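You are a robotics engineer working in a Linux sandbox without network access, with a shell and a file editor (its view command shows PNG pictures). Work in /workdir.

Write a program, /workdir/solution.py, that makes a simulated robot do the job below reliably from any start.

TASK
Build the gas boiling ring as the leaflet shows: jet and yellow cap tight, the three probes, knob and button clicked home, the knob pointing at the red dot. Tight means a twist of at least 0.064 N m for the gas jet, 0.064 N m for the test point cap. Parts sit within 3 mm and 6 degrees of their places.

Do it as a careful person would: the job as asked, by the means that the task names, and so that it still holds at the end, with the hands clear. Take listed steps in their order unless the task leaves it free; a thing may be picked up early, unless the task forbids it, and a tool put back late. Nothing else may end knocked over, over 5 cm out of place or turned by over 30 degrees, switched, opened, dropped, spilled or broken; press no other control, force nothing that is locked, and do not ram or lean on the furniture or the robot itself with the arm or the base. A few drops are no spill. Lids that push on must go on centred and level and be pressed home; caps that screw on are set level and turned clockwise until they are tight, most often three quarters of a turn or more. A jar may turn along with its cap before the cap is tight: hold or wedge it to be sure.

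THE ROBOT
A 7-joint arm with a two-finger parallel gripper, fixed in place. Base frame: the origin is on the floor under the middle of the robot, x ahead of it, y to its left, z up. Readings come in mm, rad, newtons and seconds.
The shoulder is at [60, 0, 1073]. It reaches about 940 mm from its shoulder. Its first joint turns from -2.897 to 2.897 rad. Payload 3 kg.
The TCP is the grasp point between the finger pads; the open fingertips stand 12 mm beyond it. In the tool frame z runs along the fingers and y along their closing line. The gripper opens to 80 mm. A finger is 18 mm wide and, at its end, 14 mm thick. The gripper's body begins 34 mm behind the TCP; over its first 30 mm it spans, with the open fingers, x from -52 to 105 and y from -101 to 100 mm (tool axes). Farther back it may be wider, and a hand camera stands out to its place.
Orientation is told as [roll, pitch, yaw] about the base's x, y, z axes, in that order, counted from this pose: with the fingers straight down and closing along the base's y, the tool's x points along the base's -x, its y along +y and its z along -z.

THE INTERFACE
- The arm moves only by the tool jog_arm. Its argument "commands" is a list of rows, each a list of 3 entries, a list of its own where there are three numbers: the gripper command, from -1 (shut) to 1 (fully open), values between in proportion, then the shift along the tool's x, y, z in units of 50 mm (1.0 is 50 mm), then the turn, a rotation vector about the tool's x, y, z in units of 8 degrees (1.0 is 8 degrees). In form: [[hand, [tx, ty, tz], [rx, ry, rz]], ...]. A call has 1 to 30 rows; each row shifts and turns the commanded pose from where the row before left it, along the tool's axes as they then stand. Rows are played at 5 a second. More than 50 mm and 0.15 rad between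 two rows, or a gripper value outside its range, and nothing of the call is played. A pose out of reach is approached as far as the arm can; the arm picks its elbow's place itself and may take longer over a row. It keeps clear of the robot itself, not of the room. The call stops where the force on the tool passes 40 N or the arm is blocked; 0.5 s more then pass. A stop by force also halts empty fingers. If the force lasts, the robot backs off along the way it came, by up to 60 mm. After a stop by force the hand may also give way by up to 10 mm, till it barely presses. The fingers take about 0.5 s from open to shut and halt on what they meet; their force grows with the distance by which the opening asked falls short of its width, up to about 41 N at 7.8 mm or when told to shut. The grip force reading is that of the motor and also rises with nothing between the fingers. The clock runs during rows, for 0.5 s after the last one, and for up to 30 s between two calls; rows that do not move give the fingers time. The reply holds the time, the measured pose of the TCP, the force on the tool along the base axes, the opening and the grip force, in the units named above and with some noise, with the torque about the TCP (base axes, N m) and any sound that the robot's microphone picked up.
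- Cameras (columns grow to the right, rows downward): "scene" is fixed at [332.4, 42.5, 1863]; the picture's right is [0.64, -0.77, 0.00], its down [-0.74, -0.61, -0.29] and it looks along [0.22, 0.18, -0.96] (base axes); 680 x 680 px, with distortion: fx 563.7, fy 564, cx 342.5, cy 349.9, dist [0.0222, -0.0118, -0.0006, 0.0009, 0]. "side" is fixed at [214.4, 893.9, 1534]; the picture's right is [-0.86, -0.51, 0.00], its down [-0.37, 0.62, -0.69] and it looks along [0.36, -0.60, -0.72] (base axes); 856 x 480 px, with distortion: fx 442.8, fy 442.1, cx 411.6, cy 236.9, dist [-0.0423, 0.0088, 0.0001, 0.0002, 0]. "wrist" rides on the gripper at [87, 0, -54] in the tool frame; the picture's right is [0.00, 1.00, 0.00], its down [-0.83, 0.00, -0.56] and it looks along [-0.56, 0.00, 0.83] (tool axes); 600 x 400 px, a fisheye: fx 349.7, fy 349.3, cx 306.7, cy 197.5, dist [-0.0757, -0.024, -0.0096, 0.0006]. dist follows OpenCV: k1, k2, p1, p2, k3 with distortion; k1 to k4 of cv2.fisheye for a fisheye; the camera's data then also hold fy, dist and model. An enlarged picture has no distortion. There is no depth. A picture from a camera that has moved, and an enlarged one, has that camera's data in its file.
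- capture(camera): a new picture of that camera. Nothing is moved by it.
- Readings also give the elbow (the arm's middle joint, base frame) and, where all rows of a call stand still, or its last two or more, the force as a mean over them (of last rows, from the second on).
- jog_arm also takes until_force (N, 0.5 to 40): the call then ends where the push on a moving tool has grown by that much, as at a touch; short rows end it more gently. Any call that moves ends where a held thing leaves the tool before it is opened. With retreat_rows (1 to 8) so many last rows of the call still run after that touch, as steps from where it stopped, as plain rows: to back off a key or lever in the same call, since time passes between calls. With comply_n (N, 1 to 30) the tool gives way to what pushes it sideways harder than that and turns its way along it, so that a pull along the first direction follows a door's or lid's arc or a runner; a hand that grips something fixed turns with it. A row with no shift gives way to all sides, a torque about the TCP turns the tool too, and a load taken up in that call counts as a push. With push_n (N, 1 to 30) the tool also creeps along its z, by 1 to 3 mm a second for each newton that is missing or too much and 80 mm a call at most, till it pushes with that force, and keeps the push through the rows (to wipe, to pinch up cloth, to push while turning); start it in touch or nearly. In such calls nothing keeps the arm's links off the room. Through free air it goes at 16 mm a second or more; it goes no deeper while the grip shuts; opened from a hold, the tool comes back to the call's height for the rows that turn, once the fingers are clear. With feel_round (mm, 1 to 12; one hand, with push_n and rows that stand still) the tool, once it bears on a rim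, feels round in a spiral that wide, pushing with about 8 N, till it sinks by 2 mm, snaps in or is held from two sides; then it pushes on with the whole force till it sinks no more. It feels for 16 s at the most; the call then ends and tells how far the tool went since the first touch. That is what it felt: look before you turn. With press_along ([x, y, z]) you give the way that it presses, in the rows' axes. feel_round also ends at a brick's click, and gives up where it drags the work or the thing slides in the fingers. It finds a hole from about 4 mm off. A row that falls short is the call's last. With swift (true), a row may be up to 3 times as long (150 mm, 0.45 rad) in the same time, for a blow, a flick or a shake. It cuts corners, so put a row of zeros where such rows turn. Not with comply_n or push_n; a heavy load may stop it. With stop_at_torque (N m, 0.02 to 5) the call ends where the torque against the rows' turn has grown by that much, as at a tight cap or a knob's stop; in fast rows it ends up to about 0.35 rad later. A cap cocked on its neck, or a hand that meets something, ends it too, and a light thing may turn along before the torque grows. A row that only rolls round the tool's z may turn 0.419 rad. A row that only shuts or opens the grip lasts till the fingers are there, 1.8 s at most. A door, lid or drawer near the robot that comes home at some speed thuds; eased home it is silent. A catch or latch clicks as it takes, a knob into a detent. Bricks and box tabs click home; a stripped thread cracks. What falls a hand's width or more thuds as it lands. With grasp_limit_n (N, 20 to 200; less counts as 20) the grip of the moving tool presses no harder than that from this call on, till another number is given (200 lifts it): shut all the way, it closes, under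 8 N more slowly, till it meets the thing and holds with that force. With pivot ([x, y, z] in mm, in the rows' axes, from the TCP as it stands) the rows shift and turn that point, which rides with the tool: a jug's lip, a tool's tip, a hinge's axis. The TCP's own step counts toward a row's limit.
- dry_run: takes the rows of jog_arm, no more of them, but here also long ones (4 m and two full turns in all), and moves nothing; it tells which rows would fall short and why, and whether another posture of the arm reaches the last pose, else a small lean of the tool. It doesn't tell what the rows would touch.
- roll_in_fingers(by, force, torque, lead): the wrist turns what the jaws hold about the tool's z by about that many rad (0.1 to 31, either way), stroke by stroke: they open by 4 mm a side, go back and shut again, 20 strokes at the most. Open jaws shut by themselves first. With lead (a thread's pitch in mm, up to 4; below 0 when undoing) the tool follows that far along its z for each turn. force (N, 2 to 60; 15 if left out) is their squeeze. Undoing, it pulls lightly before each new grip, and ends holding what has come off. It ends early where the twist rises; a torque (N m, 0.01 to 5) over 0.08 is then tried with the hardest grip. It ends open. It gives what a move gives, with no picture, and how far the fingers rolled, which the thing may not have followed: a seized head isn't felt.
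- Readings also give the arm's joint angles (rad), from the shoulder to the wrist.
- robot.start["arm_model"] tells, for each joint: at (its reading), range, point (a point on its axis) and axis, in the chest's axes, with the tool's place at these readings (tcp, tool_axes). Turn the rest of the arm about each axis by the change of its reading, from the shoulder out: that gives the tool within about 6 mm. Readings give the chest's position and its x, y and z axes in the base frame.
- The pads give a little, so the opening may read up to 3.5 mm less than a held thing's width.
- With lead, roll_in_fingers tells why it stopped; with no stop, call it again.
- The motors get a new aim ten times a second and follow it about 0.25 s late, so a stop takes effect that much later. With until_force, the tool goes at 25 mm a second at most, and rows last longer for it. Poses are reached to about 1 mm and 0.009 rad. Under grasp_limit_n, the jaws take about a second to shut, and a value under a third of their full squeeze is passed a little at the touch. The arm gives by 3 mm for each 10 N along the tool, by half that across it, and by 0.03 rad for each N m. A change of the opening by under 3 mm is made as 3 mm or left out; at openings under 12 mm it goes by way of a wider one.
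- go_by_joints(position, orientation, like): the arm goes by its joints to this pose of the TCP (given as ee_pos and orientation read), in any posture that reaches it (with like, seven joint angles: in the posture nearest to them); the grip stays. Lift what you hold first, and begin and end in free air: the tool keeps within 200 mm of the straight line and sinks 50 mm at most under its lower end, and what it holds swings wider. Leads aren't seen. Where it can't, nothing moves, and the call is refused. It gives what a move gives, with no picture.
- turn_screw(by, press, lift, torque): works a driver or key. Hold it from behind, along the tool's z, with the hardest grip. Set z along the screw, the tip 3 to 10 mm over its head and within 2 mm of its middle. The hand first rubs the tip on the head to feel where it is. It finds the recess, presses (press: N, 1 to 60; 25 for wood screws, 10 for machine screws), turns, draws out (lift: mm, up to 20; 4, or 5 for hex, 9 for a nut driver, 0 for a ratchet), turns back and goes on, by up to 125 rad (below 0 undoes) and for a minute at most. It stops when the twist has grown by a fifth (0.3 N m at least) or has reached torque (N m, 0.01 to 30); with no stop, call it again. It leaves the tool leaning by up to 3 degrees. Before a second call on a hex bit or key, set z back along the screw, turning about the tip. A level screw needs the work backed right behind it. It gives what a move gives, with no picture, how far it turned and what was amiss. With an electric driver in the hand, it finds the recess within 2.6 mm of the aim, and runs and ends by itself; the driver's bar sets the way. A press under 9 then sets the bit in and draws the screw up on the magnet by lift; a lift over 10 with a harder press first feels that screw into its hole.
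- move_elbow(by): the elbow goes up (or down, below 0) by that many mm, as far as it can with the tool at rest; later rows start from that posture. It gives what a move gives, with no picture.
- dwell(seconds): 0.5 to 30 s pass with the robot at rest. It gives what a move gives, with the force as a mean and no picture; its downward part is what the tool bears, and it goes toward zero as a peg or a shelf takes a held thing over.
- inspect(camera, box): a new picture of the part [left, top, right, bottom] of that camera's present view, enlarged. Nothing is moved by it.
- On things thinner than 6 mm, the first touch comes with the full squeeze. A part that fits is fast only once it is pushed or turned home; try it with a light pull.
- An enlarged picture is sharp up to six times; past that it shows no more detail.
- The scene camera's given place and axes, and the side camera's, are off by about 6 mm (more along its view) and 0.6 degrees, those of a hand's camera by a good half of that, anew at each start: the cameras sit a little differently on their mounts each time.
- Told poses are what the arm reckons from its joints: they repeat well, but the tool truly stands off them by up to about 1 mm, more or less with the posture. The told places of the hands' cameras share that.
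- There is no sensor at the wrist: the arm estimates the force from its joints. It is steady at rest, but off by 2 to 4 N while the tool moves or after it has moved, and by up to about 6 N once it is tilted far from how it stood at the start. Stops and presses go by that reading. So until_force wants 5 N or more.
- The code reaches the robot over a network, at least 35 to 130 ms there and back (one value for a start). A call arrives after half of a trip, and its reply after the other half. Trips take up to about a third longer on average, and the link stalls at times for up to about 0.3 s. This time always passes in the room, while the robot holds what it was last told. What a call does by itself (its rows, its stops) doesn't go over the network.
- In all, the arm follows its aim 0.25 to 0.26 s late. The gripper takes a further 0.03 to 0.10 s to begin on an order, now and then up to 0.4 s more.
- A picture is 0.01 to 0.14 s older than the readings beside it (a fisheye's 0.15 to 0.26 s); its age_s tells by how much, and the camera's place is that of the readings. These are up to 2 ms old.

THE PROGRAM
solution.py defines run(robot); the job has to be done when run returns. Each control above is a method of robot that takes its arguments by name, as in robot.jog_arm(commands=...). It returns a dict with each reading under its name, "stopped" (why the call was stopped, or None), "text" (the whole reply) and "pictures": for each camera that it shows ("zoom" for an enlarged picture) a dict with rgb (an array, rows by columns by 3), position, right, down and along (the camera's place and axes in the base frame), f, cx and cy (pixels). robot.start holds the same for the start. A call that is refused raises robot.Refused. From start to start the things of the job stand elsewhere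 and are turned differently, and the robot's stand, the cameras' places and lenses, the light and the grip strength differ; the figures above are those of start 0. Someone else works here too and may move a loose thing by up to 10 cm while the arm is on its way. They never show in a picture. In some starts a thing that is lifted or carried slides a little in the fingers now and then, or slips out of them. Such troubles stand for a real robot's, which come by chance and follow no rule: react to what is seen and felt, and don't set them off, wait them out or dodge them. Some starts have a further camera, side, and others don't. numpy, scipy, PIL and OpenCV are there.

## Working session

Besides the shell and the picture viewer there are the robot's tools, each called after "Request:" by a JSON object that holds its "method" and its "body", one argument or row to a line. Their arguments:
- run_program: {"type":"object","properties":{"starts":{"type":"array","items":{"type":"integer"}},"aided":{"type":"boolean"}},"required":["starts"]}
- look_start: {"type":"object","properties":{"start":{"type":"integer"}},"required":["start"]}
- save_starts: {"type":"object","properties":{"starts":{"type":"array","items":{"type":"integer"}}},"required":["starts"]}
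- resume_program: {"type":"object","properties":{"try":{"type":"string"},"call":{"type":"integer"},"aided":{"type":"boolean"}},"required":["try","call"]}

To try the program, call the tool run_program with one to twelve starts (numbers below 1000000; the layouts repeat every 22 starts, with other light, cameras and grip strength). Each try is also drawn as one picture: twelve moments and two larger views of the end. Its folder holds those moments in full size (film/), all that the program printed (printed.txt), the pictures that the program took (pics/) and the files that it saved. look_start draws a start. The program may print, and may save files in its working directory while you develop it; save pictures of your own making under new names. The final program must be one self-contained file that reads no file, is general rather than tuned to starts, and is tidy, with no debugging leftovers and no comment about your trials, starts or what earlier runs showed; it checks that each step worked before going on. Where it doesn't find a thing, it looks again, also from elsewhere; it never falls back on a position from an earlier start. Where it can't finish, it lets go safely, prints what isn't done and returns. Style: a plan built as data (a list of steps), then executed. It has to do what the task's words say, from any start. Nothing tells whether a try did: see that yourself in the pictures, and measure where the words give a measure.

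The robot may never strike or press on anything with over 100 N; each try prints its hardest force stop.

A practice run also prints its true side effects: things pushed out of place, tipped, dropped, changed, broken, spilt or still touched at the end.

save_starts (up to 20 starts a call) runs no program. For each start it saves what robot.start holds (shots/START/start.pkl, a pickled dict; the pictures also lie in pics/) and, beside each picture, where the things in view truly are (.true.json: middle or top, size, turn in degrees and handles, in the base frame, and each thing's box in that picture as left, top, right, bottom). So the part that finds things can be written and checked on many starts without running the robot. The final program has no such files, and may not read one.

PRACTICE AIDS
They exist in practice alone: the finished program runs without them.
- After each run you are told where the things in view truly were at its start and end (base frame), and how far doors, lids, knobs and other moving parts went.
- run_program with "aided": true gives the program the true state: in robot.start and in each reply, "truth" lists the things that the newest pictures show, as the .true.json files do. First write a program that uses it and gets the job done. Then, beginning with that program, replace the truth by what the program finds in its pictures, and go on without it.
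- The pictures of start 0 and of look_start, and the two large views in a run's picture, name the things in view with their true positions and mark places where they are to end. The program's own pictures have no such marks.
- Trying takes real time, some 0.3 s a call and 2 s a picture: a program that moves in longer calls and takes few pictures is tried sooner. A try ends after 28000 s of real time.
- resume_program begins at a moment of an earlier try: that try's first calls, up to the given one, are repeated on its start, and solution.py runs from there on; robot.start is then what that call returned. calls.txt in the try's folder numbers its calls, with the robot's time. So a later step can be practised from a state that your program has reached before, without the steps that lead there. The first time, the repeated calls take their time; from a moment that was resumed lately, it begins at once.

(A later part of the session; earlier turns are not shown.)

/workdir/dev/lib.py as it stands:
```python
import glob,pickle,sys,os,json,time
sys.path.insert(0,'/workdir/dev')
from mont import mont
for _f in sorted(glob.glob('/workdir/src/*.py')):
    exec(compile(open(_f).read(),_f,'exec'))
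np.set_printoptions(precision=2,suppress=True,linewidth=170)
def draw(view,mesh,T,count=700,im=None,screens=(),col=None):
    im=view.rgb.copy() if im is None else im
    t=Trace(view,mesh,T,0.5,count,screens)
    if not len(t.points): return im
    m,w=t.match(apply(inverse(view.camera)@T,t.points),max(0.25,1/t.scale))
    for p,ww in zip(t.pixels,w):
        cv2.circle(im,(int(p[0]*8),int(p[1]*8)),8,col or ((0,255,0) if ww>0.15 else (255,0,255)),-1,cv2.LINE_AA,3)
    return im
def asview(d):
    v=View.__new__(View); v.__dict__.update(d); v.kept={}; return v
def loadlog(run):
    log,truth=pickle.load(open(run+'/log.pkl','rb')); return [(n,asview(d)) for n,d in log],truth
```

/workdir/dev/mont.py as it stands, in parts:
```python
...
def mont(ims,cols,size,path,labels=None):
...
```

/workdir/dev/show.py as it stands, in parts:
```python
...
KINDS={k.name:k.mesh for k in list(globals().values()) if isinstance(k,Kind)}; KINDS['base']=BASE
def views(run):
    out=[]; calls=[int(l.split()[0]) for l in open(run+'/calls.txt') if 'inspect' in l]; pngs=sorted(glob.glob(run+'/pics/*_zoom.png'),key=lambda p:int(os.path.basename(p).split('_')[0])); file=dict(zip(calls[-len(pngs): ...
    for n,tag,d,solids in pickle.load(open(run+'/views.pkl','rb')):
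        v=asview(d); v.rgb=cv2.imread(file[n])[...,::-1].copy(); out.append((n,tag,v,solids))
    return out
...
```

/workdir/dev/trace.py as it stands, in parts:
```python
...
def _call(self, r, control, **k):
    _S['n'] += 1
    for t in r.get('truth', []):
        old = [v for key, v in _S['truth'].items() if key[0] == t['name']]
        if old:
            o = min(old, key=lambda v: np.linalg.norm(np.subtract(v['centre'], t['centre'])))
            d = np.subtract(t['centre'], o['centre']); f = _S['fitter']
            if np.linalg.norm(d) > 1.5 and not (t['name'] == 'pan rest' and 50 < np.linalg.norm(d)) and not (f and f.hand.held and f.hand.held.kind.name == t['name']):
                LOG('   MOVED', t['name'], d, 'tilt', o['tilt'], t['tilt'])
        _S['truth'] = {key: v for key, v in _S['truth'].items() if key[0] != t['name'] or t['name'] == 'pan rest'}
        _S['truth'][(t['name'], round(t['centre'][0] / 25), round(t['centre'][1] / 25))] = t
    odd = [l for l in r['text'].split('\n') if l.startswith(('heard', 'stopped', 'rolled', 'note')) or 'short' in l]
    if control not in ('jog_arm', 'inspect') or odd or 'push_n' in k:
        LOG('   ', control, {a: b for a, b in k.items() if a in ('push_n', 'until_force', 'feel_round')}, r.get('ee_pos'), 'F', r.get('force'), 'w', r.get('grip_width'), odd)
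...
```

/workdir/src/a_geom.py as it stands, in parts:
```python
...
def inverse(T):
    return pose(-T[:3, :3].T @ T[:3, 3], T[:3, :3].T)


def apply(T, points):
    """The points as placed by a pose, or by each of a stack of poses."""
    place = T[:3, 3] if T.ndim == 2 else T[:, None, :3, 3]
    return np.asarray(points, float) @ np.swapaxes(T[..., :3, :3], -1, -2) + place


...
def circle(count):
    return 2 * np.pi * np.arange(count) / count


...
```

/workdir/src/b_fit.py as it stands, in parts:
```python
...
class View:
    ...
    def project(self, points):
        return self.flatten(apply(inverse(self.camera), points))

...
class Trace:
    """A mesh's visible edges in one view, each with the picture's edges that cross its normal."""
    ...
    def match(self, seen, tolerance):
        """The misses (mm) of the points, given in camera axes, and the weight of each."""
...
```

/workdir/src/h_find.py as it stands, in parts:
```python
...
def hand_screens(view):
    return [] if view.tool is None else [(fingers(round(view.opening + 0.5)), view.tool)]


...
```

```bash
cd /workdir && python - <<'E'
s=open('dev/trace.py').read()
s=s.replace("odd = [l for l in r['text']","odd = [l.replace('the force on the tool changed by as much as was asked', 'touch').split('; the commanded')[0] for l in r['text']")
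open('dev/trace.py','w').write(s)
E
sed -e 's/the force on the tool changed by as much as was asked.*got/touch/' -e "s/jog_arm {'until_force': 7.0}/jog/" runs/018_start3/trace.txt | sed -n '24,400p' | grep -v "   base 0.[3-6]" | cut -c1-200
```

```text
[28]   refine igniter True 0.44 at [524.3 -66.3 775.2] tilt 1 err [0.3 0.7 1.2] truetilt 0
[30]   refine thermocouple True 0.37 at [ 524.9 -121.2  775.5] tilt 1 err [-0.1  0.8 -0.5] truetilt 0
[32]   refine gas jet True 0.54 at [ 526.  -286.8  748.2] tilt 90 err [1.  0.2 1.2] truetilt 90
[32]   plan none
[32]   HALT [659.  177.4 810.7] [0. 0. 1.]
[32]   plan cost 7.1 at [-7. -0. 18.] hold lean 45 tool x [-0.6  0.3  0.7] z [-0.6  0.3 -0.7]
[35]   refine gas jet True 0.68 at [ 525.7 -286.3  747.8] tilt 90 err [0.7 0.7 0.8] truetilt 90
[35]   plan cost 7.4 at [-7. -0. 18.] hold lean 45 tool x [-0.6  0.3  0.7] z [-0.6  0.3 -0.7]
[40]   lower 0.4 [ 0.2 -0.3] F [0.4, 1.4, 0.5]
[41]   grasp 15.9/16 [ 8.  -0.1 18.4]
[45]   gauge [-1.2  0.1  0.2] [-0.1 -3.   1. ] 0.48 0.48 at [659.  177.8 846.5] tilt 3 err [0.  0.8 0.5] truetilt 0
[49]   lower 2.2 [-0.1  0.3] F [-2.1, -0.5, 4.2]
[53]   refine gas jet True 0.54 at [658.3 177.1 820.7] tilt 0 err [-0.7  1.1  0.7] truetilt 0
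[53]   plan cost 0.6 at [ 0.  0. 14.] hold lean 0 tool x [-1. -0. -0.] z [ 0. -0. -1.]
[56]   refine gas jet True 0.50 at [658.4 177.2 821. ] tilt 0 err [-0.6  1.2  1. ] truetilt 0
[56]   plan cost 0.6 at [ 0.  0. 14.] hold lean 0 tool x [-1.  0.  0.] z [-0. -0. -1.]
[61]   lower -0.3 [-0.2  0. ] F [-0.1, -2.5, 0.0]
[62]   grasp 16.2/16 [-0.2 -0.  13.7]
[65]   gauge [-0.9 -0.1  0.8] [ 0.1 -0.6 -0.3] 0.32 0.32 at [563.8 182.9 866.2] tilt 0 err [0.8 0.9 0.2] truetilt 1
[69]   lower 0.1 [0.3 0. ] F [-1.0, -0.3, 0.0]
[70]   gauge [-0.4  0.   0.2] [ 0.1  0.2 -0.5] 0.36 0.36 at [563.4 182.3 846.4] tilt 0 err [0.4 1.3 0.4] truetilt 1
[73]     jog [562.8, 181.1, 840.8] F [0.2, 0.0, 0.5] w 16.2 ["stopped in row 6: touch"]
[73]   lower 5.2 [0.7 0.1] F [0.2, 0.0, 0.5]
[73]   offer 3.2
[83]   lower 0.2 [ 1.  -0.3] F [-0.9, -0.1, 0.9]
[84]    MOVED gas jet [ 0.  0. -4.] tilt 0 0
[84]     roll_in_fingers {} [563.7, 182.1, 837.1] F [-0.7, 0.1, -1.0] w 26.6 ['stopped: the twist at the wrist rose to the torque asked for']
[86]   seat gas jet [ 0.1  0.2 -0.1] [ 0.4 -0.1 37.5] 0.48
[86] STEP gas jet True clock 256 real 516
[88]   refine test point cap True 0.50 at [ 392.4 -165.4  756. ] tilt 1
[88]   plan cost 1.2 at [ 0. -0. 15.] hold lean 15 tool x [-0.5  0.8  0.2] z [-0.1  0.2 -1. ]
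[91]   refine test point cap True 0.57 at [ 392.2 -165.3  756.4] tilt 1
[91]   plan cost 1.3 at [-0.  0. 15.] hold lean 15 tool x [-0.6  0.8  0.2] z [-0.1  0.2 -1. ]
[96]   lower 0.3 [0.3 0.5] F [-0.7, -1.4, -1.3]
[97]   grasp 16.6/18 [-4.2 -0.5 14.7]
[101]   gauge [-0.2  0.5  0.5] [-0.1 -0.  -0.3] 0.42 0.42 at [429.2 267.9 856.9] tilt 0
[105]   lower 0.4 [0.3 0.3] F [-1.0, 0.3, 0.6]
[106]   gauge [-0.   0.1  0.6] [-0.1  1.4 -0.6] 0.43 0.43 at [429.5 268.  836.7] tilt 2
[109]     jog [429.7, 267.3, 834.9] F [0.6, -0.4, 0.9] w 16.6 ["stopped in row 5: touch"]
[109]   lower 4.9 [ 0.2 -0. ] F [0.6, -0.4, 0.9]
[109]   offer 2.9
[119]   lower 0.2 [-0.2 -0.1] F [-0.3, -1.1, 0.6]
[120]     roll_in_fingers {} [429.5, 267.6, 829.4] F [-0.7, -0.6, -2.2] w 28.5 ['stopped: the twist at the wrist rose to the torque asked for']
[122]   seat test point cap [-0.4  0.1 -0.2] [0.1 0.3 1.4] 0.56
[122] STEP test point cap True clock 384 real 675
[124]   refine igniter True 0.45 at [524.3 -66.8 775.6] tilt 1 err [0.3 0.2 1.6] truetilt 0
[124]   plan cost 0.6 at [ 0.  0. 33.] hold lean 0 tool x [ 1.  -0.3  0. ] z [ 0. -0. -1.]
[128]   refine igniter True 0.36 at [524.3 -67.1 775.3] tilt 0 err [ 0.3 -0.1  1.3] truetilt 0
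[128]   plan cost 0.7 at [ 0.  -0.  34.5] hold lean 0 tool x [ 1.  -0.3  0. ] z [ 0. -0. -1.]
[133]   lower 0.3 [0.8 0.6] F [-0.1, 1.1, 0.4]
[134]   grasp 10.9/12 [-0.4  0.8 35. ]
[137]   gauge [-1.2 -0.9  0.6] [ 0.1 -1.3  0.7] 0.43 0.43 at [565.1 226.1 873.7] tilt 1 err [0.1 2.1 0.7] truetilt 0
[141]   lower 0.2 [ 0.1 -0.1] F [-0.8, -1.0, -0.8]
[142]   gauge [ 0.4 -0.   0.2] [-0.   0.8 -0. ] 0.15 0.15 at [564.2 225.7 854.3] tilt 1 err [0.2 1.7 0.3] truetilt 1
[146]     jog [564.3, 224.8, 847.0] F [-1.7, 0.0, 0.1] w 10.9 ["stopped in row 4: touch"]
[146]   lower 2.4 [ 0.5 -0.2] F [-1.7, 0.0, 0.1]
[146]   offer 0.4
[147]     jog_arm {'push_n': 30} [564.8, 225.9, 843.7] F [-8.0, -3.7, 28.2] w 11.2 ['heard: snap']
[151]   seat igniter [ 0.4 -0.  -0.2] [-0.1 -0.8 -3.3] 0.54
[151] STEP igniter True clock 434 real 737
[153]   refine thermocouple True 0.46 at [ 525.9 -121.   775. ] tilt 1 err [ 0.9  1.  -1. ] truetilt 0
[153]   plan cost 1.3 at [ 0.  0. 33.] hold lean 15 tool x [-0.9 -0.3 -0.2] z [ 0.2  0.1 -1. ]
[156]   refine thermocouple True 0.47 at [ 524.8 -121.8  777. ] tilt 0 err [-0.2  0.2  1. ] truetilt 0
[156]   plan cost 1.4 at [ 0.  0. 33.] hold lean 15 tool x [-0.9 -0.4 -0.3] z [ 0.2  0.1 -1. ]
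[161]   lower 0.8 [-0.3 -0.6] F [-1.4, 0.7, -0.6]
[162]   grasp 10.9/12 [ 8.2  0.3 32.8]
[166]   gauge [-2.7 -0.7  1.2] [ 0.2 -3.  -0.5] 0.39 0.41 at [518.8 185.  875.2] tilt 3 err [0.8 1.  0.2] truetilt 0
[170]   lower 0.1 [-0.7  0. ] F [-1.1, -0.8, -0.8]
[171]   gauge [-1.2  0.2  1.1] [-0.1  2.5  0.7] 0.37 0.40 at [517.8 186.3 855.1] tilt 2 err [-0.2  4.3 -0.9] truetilt 2
[174]     jog [517.9, 179.3, 856.9] F [-0.4, -0.6, -1.2] w 10.9 ["stopped in row 3: touch"]
[174]   lower 13.1 [-0.4  0.2] F [-0.4, -0.6, -1.2]
[174]   offer 11.1
[174] HITCH the thermocouple stays 11.1 mm over its seat
[175]   RECOVERED True
[177]   gauge [0.4 0.1 0.1] [-0.   0.8 -0.1] 0.42 0.42 at [519.  183.9 875. ] tilt 0 err [-0.   3.9  0. ] truetilt 0
[181]   lower 0.3 [0.4 0. ] F [-1.0, -0.2, -1.5]
[182]   gauge [ 0.2 -0.1 -0.2] [ 0.   0.2 -0.1] 0.40 0.40 at [518.6 183.5 856.3] tilt 0 err [ 0.6  3.5 -0.7] truetilt 0
[185]     jog [517.8, 179.1, 856.4] F [-1.6, -1.2, 0.5] w 10.9 ["stopped in row 3: touch"]
[185]   lower 12.8 [-0.4  0. ] F [-1.6, -1.2, 0.5]
[185]   offer 10.8
[185] HITCH the thermocouple stays 10.8 mm over its seat
[186]   RECOVERED True
[188]   gauge [ 0.3  0.1 -0.3] [-0.1  0.3  0.6] 0.40 0.40 at [518.1 183.2 875.7] tilt 0 err [ 0.1  3.2 -0.3] truetilt 1
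[192]   lower -0.3 [ 0. -0.] F [-0.6, 0.0, -1.1]
[193]   gauge [-0.  -0.1 -0.1] [ 0.1 -0.3 -0.4] 0.38 0.39 at [518.3 183.3 855.3] tilt 1 err [0.3 3.3 0.3] truetilt 0
[196]     jog [519.0, 180.0, 854.7] F [-0.8, -1.3, -0.7] w 10.9 ["stopped in row 4: touch"]
[196]   lower 11.1 [0.7 0.5] F [-0.8, -1.3, -0.7]
[196]   offer 9.1
[197]     jog_arm {'push_n': 30} [519.7, 179.7, 843.6] F [-8.1, -1.7, 30.4] w 11.2 []
[198]     jog_arm {'push_n': 30} [519.8, 179.7, 843.3] F [-7.8, -1.0, 28.6] w 11.2 []
[199]     jog_arm {'push_n': 30} [519.8, 179.7, 843.3] F [-8.5, -0.9, 30.7] w 11.2 []
[201]    MOVED thermocouple [-1.  2.  1.] tilt 5 0
[203]   seat thermocouple [1.  0.2 0.5] [ 0.5 -2.3 -2.9] 0.45
[203] STEP thermocouple True clock 511 real 847
[205]   refine pilot burner True 0.47 at [523.  -11.4 773.6] tilt 0 err [0.  0.6 0.6] truetilt 0
[205]   plan cost 0.5 at [ 0. -0. 33.] hold lean 0 tool x [ 1.  -0.3  0. ] z [ 0. -0. -1.]
[208]   refine pilot burner True 0.39 at [523.2 -11.6 773.9] tilt 0 err [0.2 0.4 0.9] truetilt 0
[208]   plan cost 1.1 at [ 0.  0. 36.] hold lean 0 tool x [ 1.  -0.2  0. ] z [ 0.  0. -1.]
[213]   lower -0.1 [-0.1 -0.3] F [-2.0, -0.7, 0.6]
[214]   grasp 10.9/12 [-0.1 -0.4 36. ]
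[217]   gauge [-0.8  0.2  0.4] [ 0.2 -1.3 -0.2] 0.47 0.47 at [560.  138.1 872.5] tilt 1 err [1.  1.1 0.5] truetilt 1
[221]   lower -0.3 [ 0.7 -0.6] F [-0.8, -0.7, -0.3]
[222]   gauge [-0.5 -0.   0.1] [ 0.1 -0.4 -0.7] 0.43 0.43 at [561.6 137.6 852. ] tilt 0 err [0.6 1.6 0. ] truetilt 1
[226]     jog [561.1, 137.8, 847.9] F [-0.9, -0.4, 1.8] w 10.9 ["stopped in row 3: touch"]
[226]   lower 2.6 [0.7 0.2] F [-0.9, -0.4, 1.8]
[226]   offer 0.6
[227]     jog_arm {'push_n': 30} [562.0, 138.6, 843.3] F [-9.9, -1.0, 29.5] w 11.4 ['heard: snap']
[231]   seat pilot burner [-0.   0.3  0.2] [0.4 0.2 3.9] 0.45
[231] STEP pilot burner True clock 555 real 904
[234]   refine spill ring True 0.51 at [612.  467.3 757. ] tilt 0 err [-1.   1.3  0. ] truetilt 0
[234]   plan cost 1.5 at [  0.  -84.3  16.5] hold lean 0 tool x [-0.7 -0.7 -0. ] z [ 0.  0. -1.]
[237]   refine spill ring True 0.44 at [612.  467.2 757.3] tilt 0 err [-1.   1.2  0.3] truetilt 0
[237]   plan cost 1.5 at [  0.  -84.3  16.5] hold lean 0 tool x [-0.7 -0.7 -0. ] z [ 0.  0. -1.]
[242]   lower 2.5 [ 0.8 -0.4] F [-1.2, -0.9, 4.6]
[243]    MOVED spill ring [-4. -6.  0.] tilt 0 0
[243]   grasp 2.5/4.7 [ 0.3 85.3 19.5]
[247]   gauge [ 1.7 -0.3  0.8] [ 0.8  1.5 -0.6] 0.27 0.28 at [562.4 180.5 879.6] tilt 2 err [-2.6  5.5  0.6] truetilt 0
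[252]   lower 0.3 [ 0.1 -0.6] F [-1.1, -0.6, -2.1]
[253]   gauge [-0.   0.1  0.2] [-0.  -0.1  0.2] 0.24 0.24 at [562.5 180.4 832.3] tilt 0 err [-3.5  5.4  0.3] truetilt 2
[257]   lower 2.5 [0.1 0.6] F [-1.1, 2.1, 6.0]
[257]   offer 0.5
[258]    MOVED spill ring [-2.  3. -5.] tilt 3 0
[260]   seat spill ring [ 0.5 -0.3 -0.7] [-0.  -0.2  1.5] 0.42
[260] STEP spill ring True clock 599 real 961
[262]   refine burner body True 0.66 at [466.  709.4 763.3] tilt 0 err [-1.   0.4  1.3] truetilt 0
[262]   plan cost 1.6 at [ 0.  0. 42.] hold lean 15 tool x [-0.5 -0.8 -0.3] z [ 0.1  0.2 -1. ]
[265]   refine burner body True 0.21 at [465.9 709.4 763.1] tilt 0 err [-1.1  0.4  1.1] truetilt 0
[265]   plan cost 1.7 at [ 0.  0. 42.] hold lean 15 tool x [-0.5 -0.8 -0.3] z [ 0.1  0.2 -1. ]
[270]   lower -0.8 [-0.1 -0. ] F [-0.5, -1.8, -0.6]
[271]   grasp 55.0/58 [10.5 -0.1 40.1]
[274]   gauge [ 0.4 -0.1  0.1] [0.3 0.  0.4] 0.55 0.55 at [563.2 180.7 873.7] tilt 0 err [ 1.2 -0.3  0.7] truetilt 0
[279]   lower -0.4 [0.3 0.4] F [-0.9, -0.3, -1.7]
[280]   gauge [-0.   0.1  0. ] [ 0.1 -0.   0.5] 0.54 0.54 at [563.2 181.8 849.7] tilt 0 err [ 1.2 -0.2  0.7] truetilt 0
[284]   lower 2.0 [ 0.4 -0. ] F [-1.1, -2.0, 2.9]
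[284]   offer 0.0
[287]   seat burner body [ 0.  -0.4  0.1] [ 0.  -0.   1.5] 0.49
[287] STEP burner body True clock 647 real 1025
[289]   refine flame ring True 0.50 at [392.9 526.1 757.9] tilt 0 err [-1.1  1.1  0.9] truetilt 0
[289]   plan cost 1.0 at [ 0.  0. 21.] hold lean 0 tool x [-1.   0.1 -0. ] z [ 0. -0. -1.]
[292]   refine flame ring True 0.60 at [393. 526. 758.] tilt 0 err [-1.  1.  1.] truetilt 0
[292]   plan cost 1.1 at [ 0.  0. 21.] hold lean 0 tool x [-1.   0.1 -0. ] z [ 0.  0. -1.]
[297]   lower -0.1 [ 0.3 -0.2] F [-0.8, -1.8, -1.1]
[298]   grasp 56.7/58 [ 0.3  0.2 20.9]
[302]   gauge [ 0.3 -0.3 -0.2] [ 0.1 -0.2 -0.9] 0.43 0.44 at [562.8 182.  889.8] tilt 0 err [-0.2  0.   0.8] truetilt 0
[306]   lower 0.5 [ 0.  -0.4] F [-0.9, -0.5, -2.1]
[307]   gauge [-0.4  0.1  0.4] [-0.3  0.  -0.5] 0.43 0.43 at [562.6 181.7 869.3] tilt 0 err [-0.4  0.7  0.3] truetilt 0
[311]   lower 1.7 [-0.   0.5] F [-0.8, -2.0, 2.3]
[311]   offer -0.3
[314]   seat flame ring [-0.5 -0.6  0.5] [ 0.6  0.5 -2.9] 0.30
[314] STEP flame ring True clock 692 real 1081
[317]   refine burner cap True 0.56 at [377.4 359.7 752.4] tilt 18 err [-0.6  0.7  0.4] truetilt 18
[317]   plan cost 3.0 at [ 0.   0.  19.5] hold lean 0 tool x [1.  0.  0.3] z [ 0.3  0.2 -1. ]
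[320]   refine burner cap True 0.62 at [377.4 359.2 752.3] tilt 18 err [-0.6  0.2  0.3] truetilt 18
[320]   plan cost 3.4 at [ 0.  0. 21.] hold lean 0 tool x [1.  0.  0.3] z [ 0.3  0.2 -1. ]
[325]   lower 0.2 [0.3 0.8] F [-0.6, 0.0, 0.1]
[326]   grasp 56.7/58 [ 0.1  0.  20.2]
[329]   gauge [ 0.9 -0.2 -0.2] [ 0.1  0.1 -0.4] 0.56 0.56 at [561.2 181.4 900.6] tilt 1 err [0.2 1.4 0.6] truetilt 1
[333]   lower 0.1 [-0.2  0.4] F [-1.5, -1.2, -2.0]
[334]   gauge [0.  0.1 0. ] [-0.  -0.   1.2] 0.49 0.49 at [562.1 182.2 879.7] tilt 0 err [0.1 0.2 0.7] truetilt 0
[337]   lower 1.9 [1.  0.1] F [0.3, -0.6, 1.2]
[337]   offer -0.1
[340]   seat burner cap [-0.2  0.3  0. ] [0.3 0.1 2.2] 0.49
[340] STEP burner cap True clock 736 real 1127
[342]   refine pan rest True 0.57 at [ 623.8 -123.6  786.8] tilt 2 err [-0.2  2.4 -0.2] truetilt 2
[342]   plan cost 0.4 at [ 0.  0. 73.] hold lean 0 tool x [-1. -0. -0.] z [ 0.  0. -1.]
[345]   refine pan rest True 0.43 at [ 623.6 -124.8  787.6] tilt 2 err [-0.4  1.2  0.6] truetilt 2
[345]   plan cost 0.4 at [ 0.  0. 73.] hold lean 0 tool x [-1. -0. -0.] z [ 0.  0. -1.]
[350]   lower 0.4 [0.1 0.4] F [-0.3, -1.5, 0.4]
[351]   grasp 13.9/14 [ 0.2 -0.4 73.4]
[354]   gauge [-0.8  0.3  0.1] [ 0.  -0.6 -0.1] 0.51 0.51 at [616.8 124.  900.9] tilt 1 err [-0.2  1.  -0.1] truetilt 0
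[358]   lower -0.5 [-0.9 -0.2] F [-0.2, -0.6, -1.0]
[359]   gauge [-0.1  0.1  0. ] [-0.1 -0.  -0. ] 0.50 0.50 at [615.  123.6 881.9] tilt 0 err [-0.   0.6 -0.1] truetilt 1
[363]   lower 0.8 [ 0.1 -0. ] F [1.0, -0.4, 0.8]
[363]   offer -1.2
[364]    MOVED pan rest [-1.  1. -1.] tilt 0 2
[366]   seat pan rest 1 [-0.2  0.2 -3.1] [ 0.4 -0.1 -0. ] 0.52
[368]   seat pan rest 1 [ 0.5  0.3 -0.5] [ 0.5 -2.2  0. ] 0.48
[368] STEP pan rest 1 True clock 782 real 1188
[370]   refine pan rest True 0.43 at [622.7 -65.7 787.3] tilt 2 err [-0.3 -0.7  0.3] truetilt 2
[370]   plan cost 0.4 at [-0.  0. 73.] hold lean 0 tool x [-1. -0. -0.] z [ 0. -0. -1.]
[373]   refine pan rest True 0.41 at [622.7 -65.5 787.6] tilt 2 err [-0.3 -0.5  0.6] truetilt 2
[373]   plan cost 0.4 at [ 0.  0. 73.] hold lean 0 tool x [-1. -0. -0.] z [ 0. -0. -1.]
[378]   lower -0.2 [0.9 0.1] F [0.3, -1.3, -1.0]
[379]   grasp 13.9/14 [ 0.8 -0.7 72.9]
[383]   gauge [-1.3  0.4  0.3] [ 0.  -0.8 -0. ] 0.43 0.45 at [620.2 235.3 901.3] tilt 1 err [ 0.2  0.3 -0.7] truetilt 0
[387]   lower 0.7 [-0.2 -0.1] F [-0.3, -0.4, -3.0]
[388]   gauge [-0.2  0.1  0. ] [-0.  -0.1  0. ] 0.47 0.47 at [620.1 235.  882.9] tilt 0 err [ 0.1  1.  -0.1] truetilt 1
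[392]   lower 0.9 [-0.4  0. ] F [0.2, 0.0, 0.9]
[392]   offer -1.1
[395]   seat pan rest 2 [ 0.1 -0.1 -3.1] [-0.3 -0.3  0.1] 0.49
[397]   seat pan rest 2 [ 0.5 -0.  -0.5] [-0.3 -2.2  0.2] 0.45
[397] STEP pan rest 2 True clock 830 real 1253
[399]   refine pan rest True 0.47 at [ 624.7 -184.8  786.7] tilt 2 err [ 0.7  1.2 -0.3] truetilt 2
[399]   plan cost 0.4 at [ 0.  0. 73.] hold lean 0 tool x [-1. -0. -0.] z [ 0. -0. -1.]
[402]   refine pan rest True 0.46 at [ 624.5 -185.2  786.9] tilt 2 err [ 0.5  0.8 -0.1] truetilt 2
[402]   plan cost 0.4 at [ 0.  0. 73.] hold lean 0 tool x [-1. -0. -0.] z [ 0. -0. -1.]
[407]   lower -0.9 [-0.4 -0.6] F [-1.5, 0.4, 0.3]
[408]   grasp 13.9/14 [-0.6  0.4 72.2]
[412]   gauge [-0.3 -0.5 -0.1] [-0.1 -0.3 -0.2] 0.51 0.51 at [510.  240.2 902.7] tilt 0 err [-0.   1.2 -0.3] truetilt 1
[416]   lower -0.0 [-0.6 -0.3] F [-0.5, -1.6, -0.2]
[417]   gauge [-0.  -0.1  0. ] [ 0. -0.  0.] 0.45 0.45 at [508.3 239.3 881.8] tilt 0 err [ 0.3  0.3 -0.2] truetilt 0
[421]   lower 1.2 [ 0.5 -0. ] F [2.1, 1.8, 2.1]
[421]   offer -0.8
[422]    MOVED pan rest [ 1. -1. -1.] tilt 0 2
[424]   seat pan rest 3 [-0.1 -0.2 -1.1] [-0.5  0.2  0.1] 0.33
[424] STEP pan rest 3 True clock 875 real 1311
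[426]   refine pan rest True 0.44 at [621.2  -4.6 787.2] tilt 2 err [0.2 1.4 0.2] truetilt 2
[426]   plan cost 5.1 at [ 0.  -0.  77.5] hold lean 35 tool x [-0.8 -0.   0.5] z [-0.5 -0.  -0.8]
[429]   refine pan rest True 0.55 at [621.2  -4.9 787.4] tilt 2 err [0.2 1.1 0.4] truetilt 2
[429]   plan cost 5.1 at [ 0.   0.  77.5] hold lean 35 tool x [-0.8 -0.   0.5] z [-0.5 -0.  -0.8]
[434]   lower -0.4 [ 0.2 -0.3] F [-1.0, -0.2, 0.2]
[435]   grasp 13.9/14 [-44.1   0.4  63.5]
[438]     move_elbow {} [479.5, 106.4, 939.1] F [-2.6, -1.4, -2.8] w 13.9 []
[439]   gauge [-1.1 -0.  -1.7] [-0.  -1.4 -0.5] 0.43 0.43 at [503.7 128.5 902.1] tilt 1 err [-0.3  0.5  0.1] truetilt 0
[441]     jog_arm {} [480.3, 107.3, 928.3] F [-1.8, -0.8, -2.8] w 13.9 ['out of reach, approached as far as the arm can: row 13 (row 13: joint 2, 7 at its end (1 is at the shoulder); short by 1.0 mm a
[442]     move_elbow {} [480.3, 107.7, 928.6] F [-1.8, -0.8, -2.7] w 13.9 []
[443]     jog_arm {} [480.3, 107.6, 928.6] F [-1.8, -0.8, -2.7] w 13.9 ['out of reach, approached as far as the arm can: row 1 (row 1: joint 2, 7 at its end (1 is at the shoulder); short by 0.0 mm and
[443] HITCH the arm does not reach the place
[444]   RECOVERED True
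[444] HITCH the hand has no room to set the pan rest down
[445]   RECOVERED True
[445] HITCH the hand has no room to set the pan rest down
[446]   RECOVERED True
[446] HITCH the hand has no room to set the pan rest down
[447]   RECOVERED True
[447] HITCH the hand has no room to set the pan rest down
[448]   RECOVERED True
[448] HITCH the hand has no room to set the pan rest down
[449]   RECOVERED True
[449] STEP pan rest 4 False clock 927 real 1359
```

```bash
cd /workdir && cat > dev/crop.py <<'E'
from show import *
run=glob.glob('runs/'+sys.argv[1]+'*')[0]; want=sys.argv[2].split(','); ims=[]; labels=[]
for n,tag,v,solids in views(run):
    if (str(n) in want or tag in want) and n not in labels:
        name,T=solids[0]; m=KINDS[name]; P=v.project(apply(T,m.corners)); c=(P.min(0)+P.max(0))/2; h=min(max(np.ptp(P,axis=0).max()*0.75,60),v.size[0]/2); c=np.clip(c,h,v.size-h)
        M=np.array([[300/h,0,300-c[0]*300/h],[0,300/h,300-c[1]*300/h]])
        im=cv2.warpAffine(np.uint8(255*(v.rgb/255.)**0.6),M,(600,600),flags=cv2.INTER_CUBIC)
        t=Trace(v,m,T,0.5,120,hand_screens(v))
        if len(t.points):
          _,w=t.match(apply(inverse(v.camera)@T,t.points),max(0.25,1/t.scale))
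          for p,ww in zip(t.pixels@M[:,:2].T+M[:,2],w): cv2.circle(im,(int(p[0]*8),int(p[1]*8)),12,(0,255,0) if ww>0.15 else (255,0,255),-1,cv2.LINE_AA,3)
        ims.append(im); labels.append(n)
mont(ims,int(sys.argv[3]) if len(sys.argv)>3 else 4,int(sys.argv[4]) if len(sys.argv)>4 else 450,'v/a.png',labels)
E
python dev/crop.py 018 137,142,166,171,217,247,253,265 4 480
```

```text
(no output)
```

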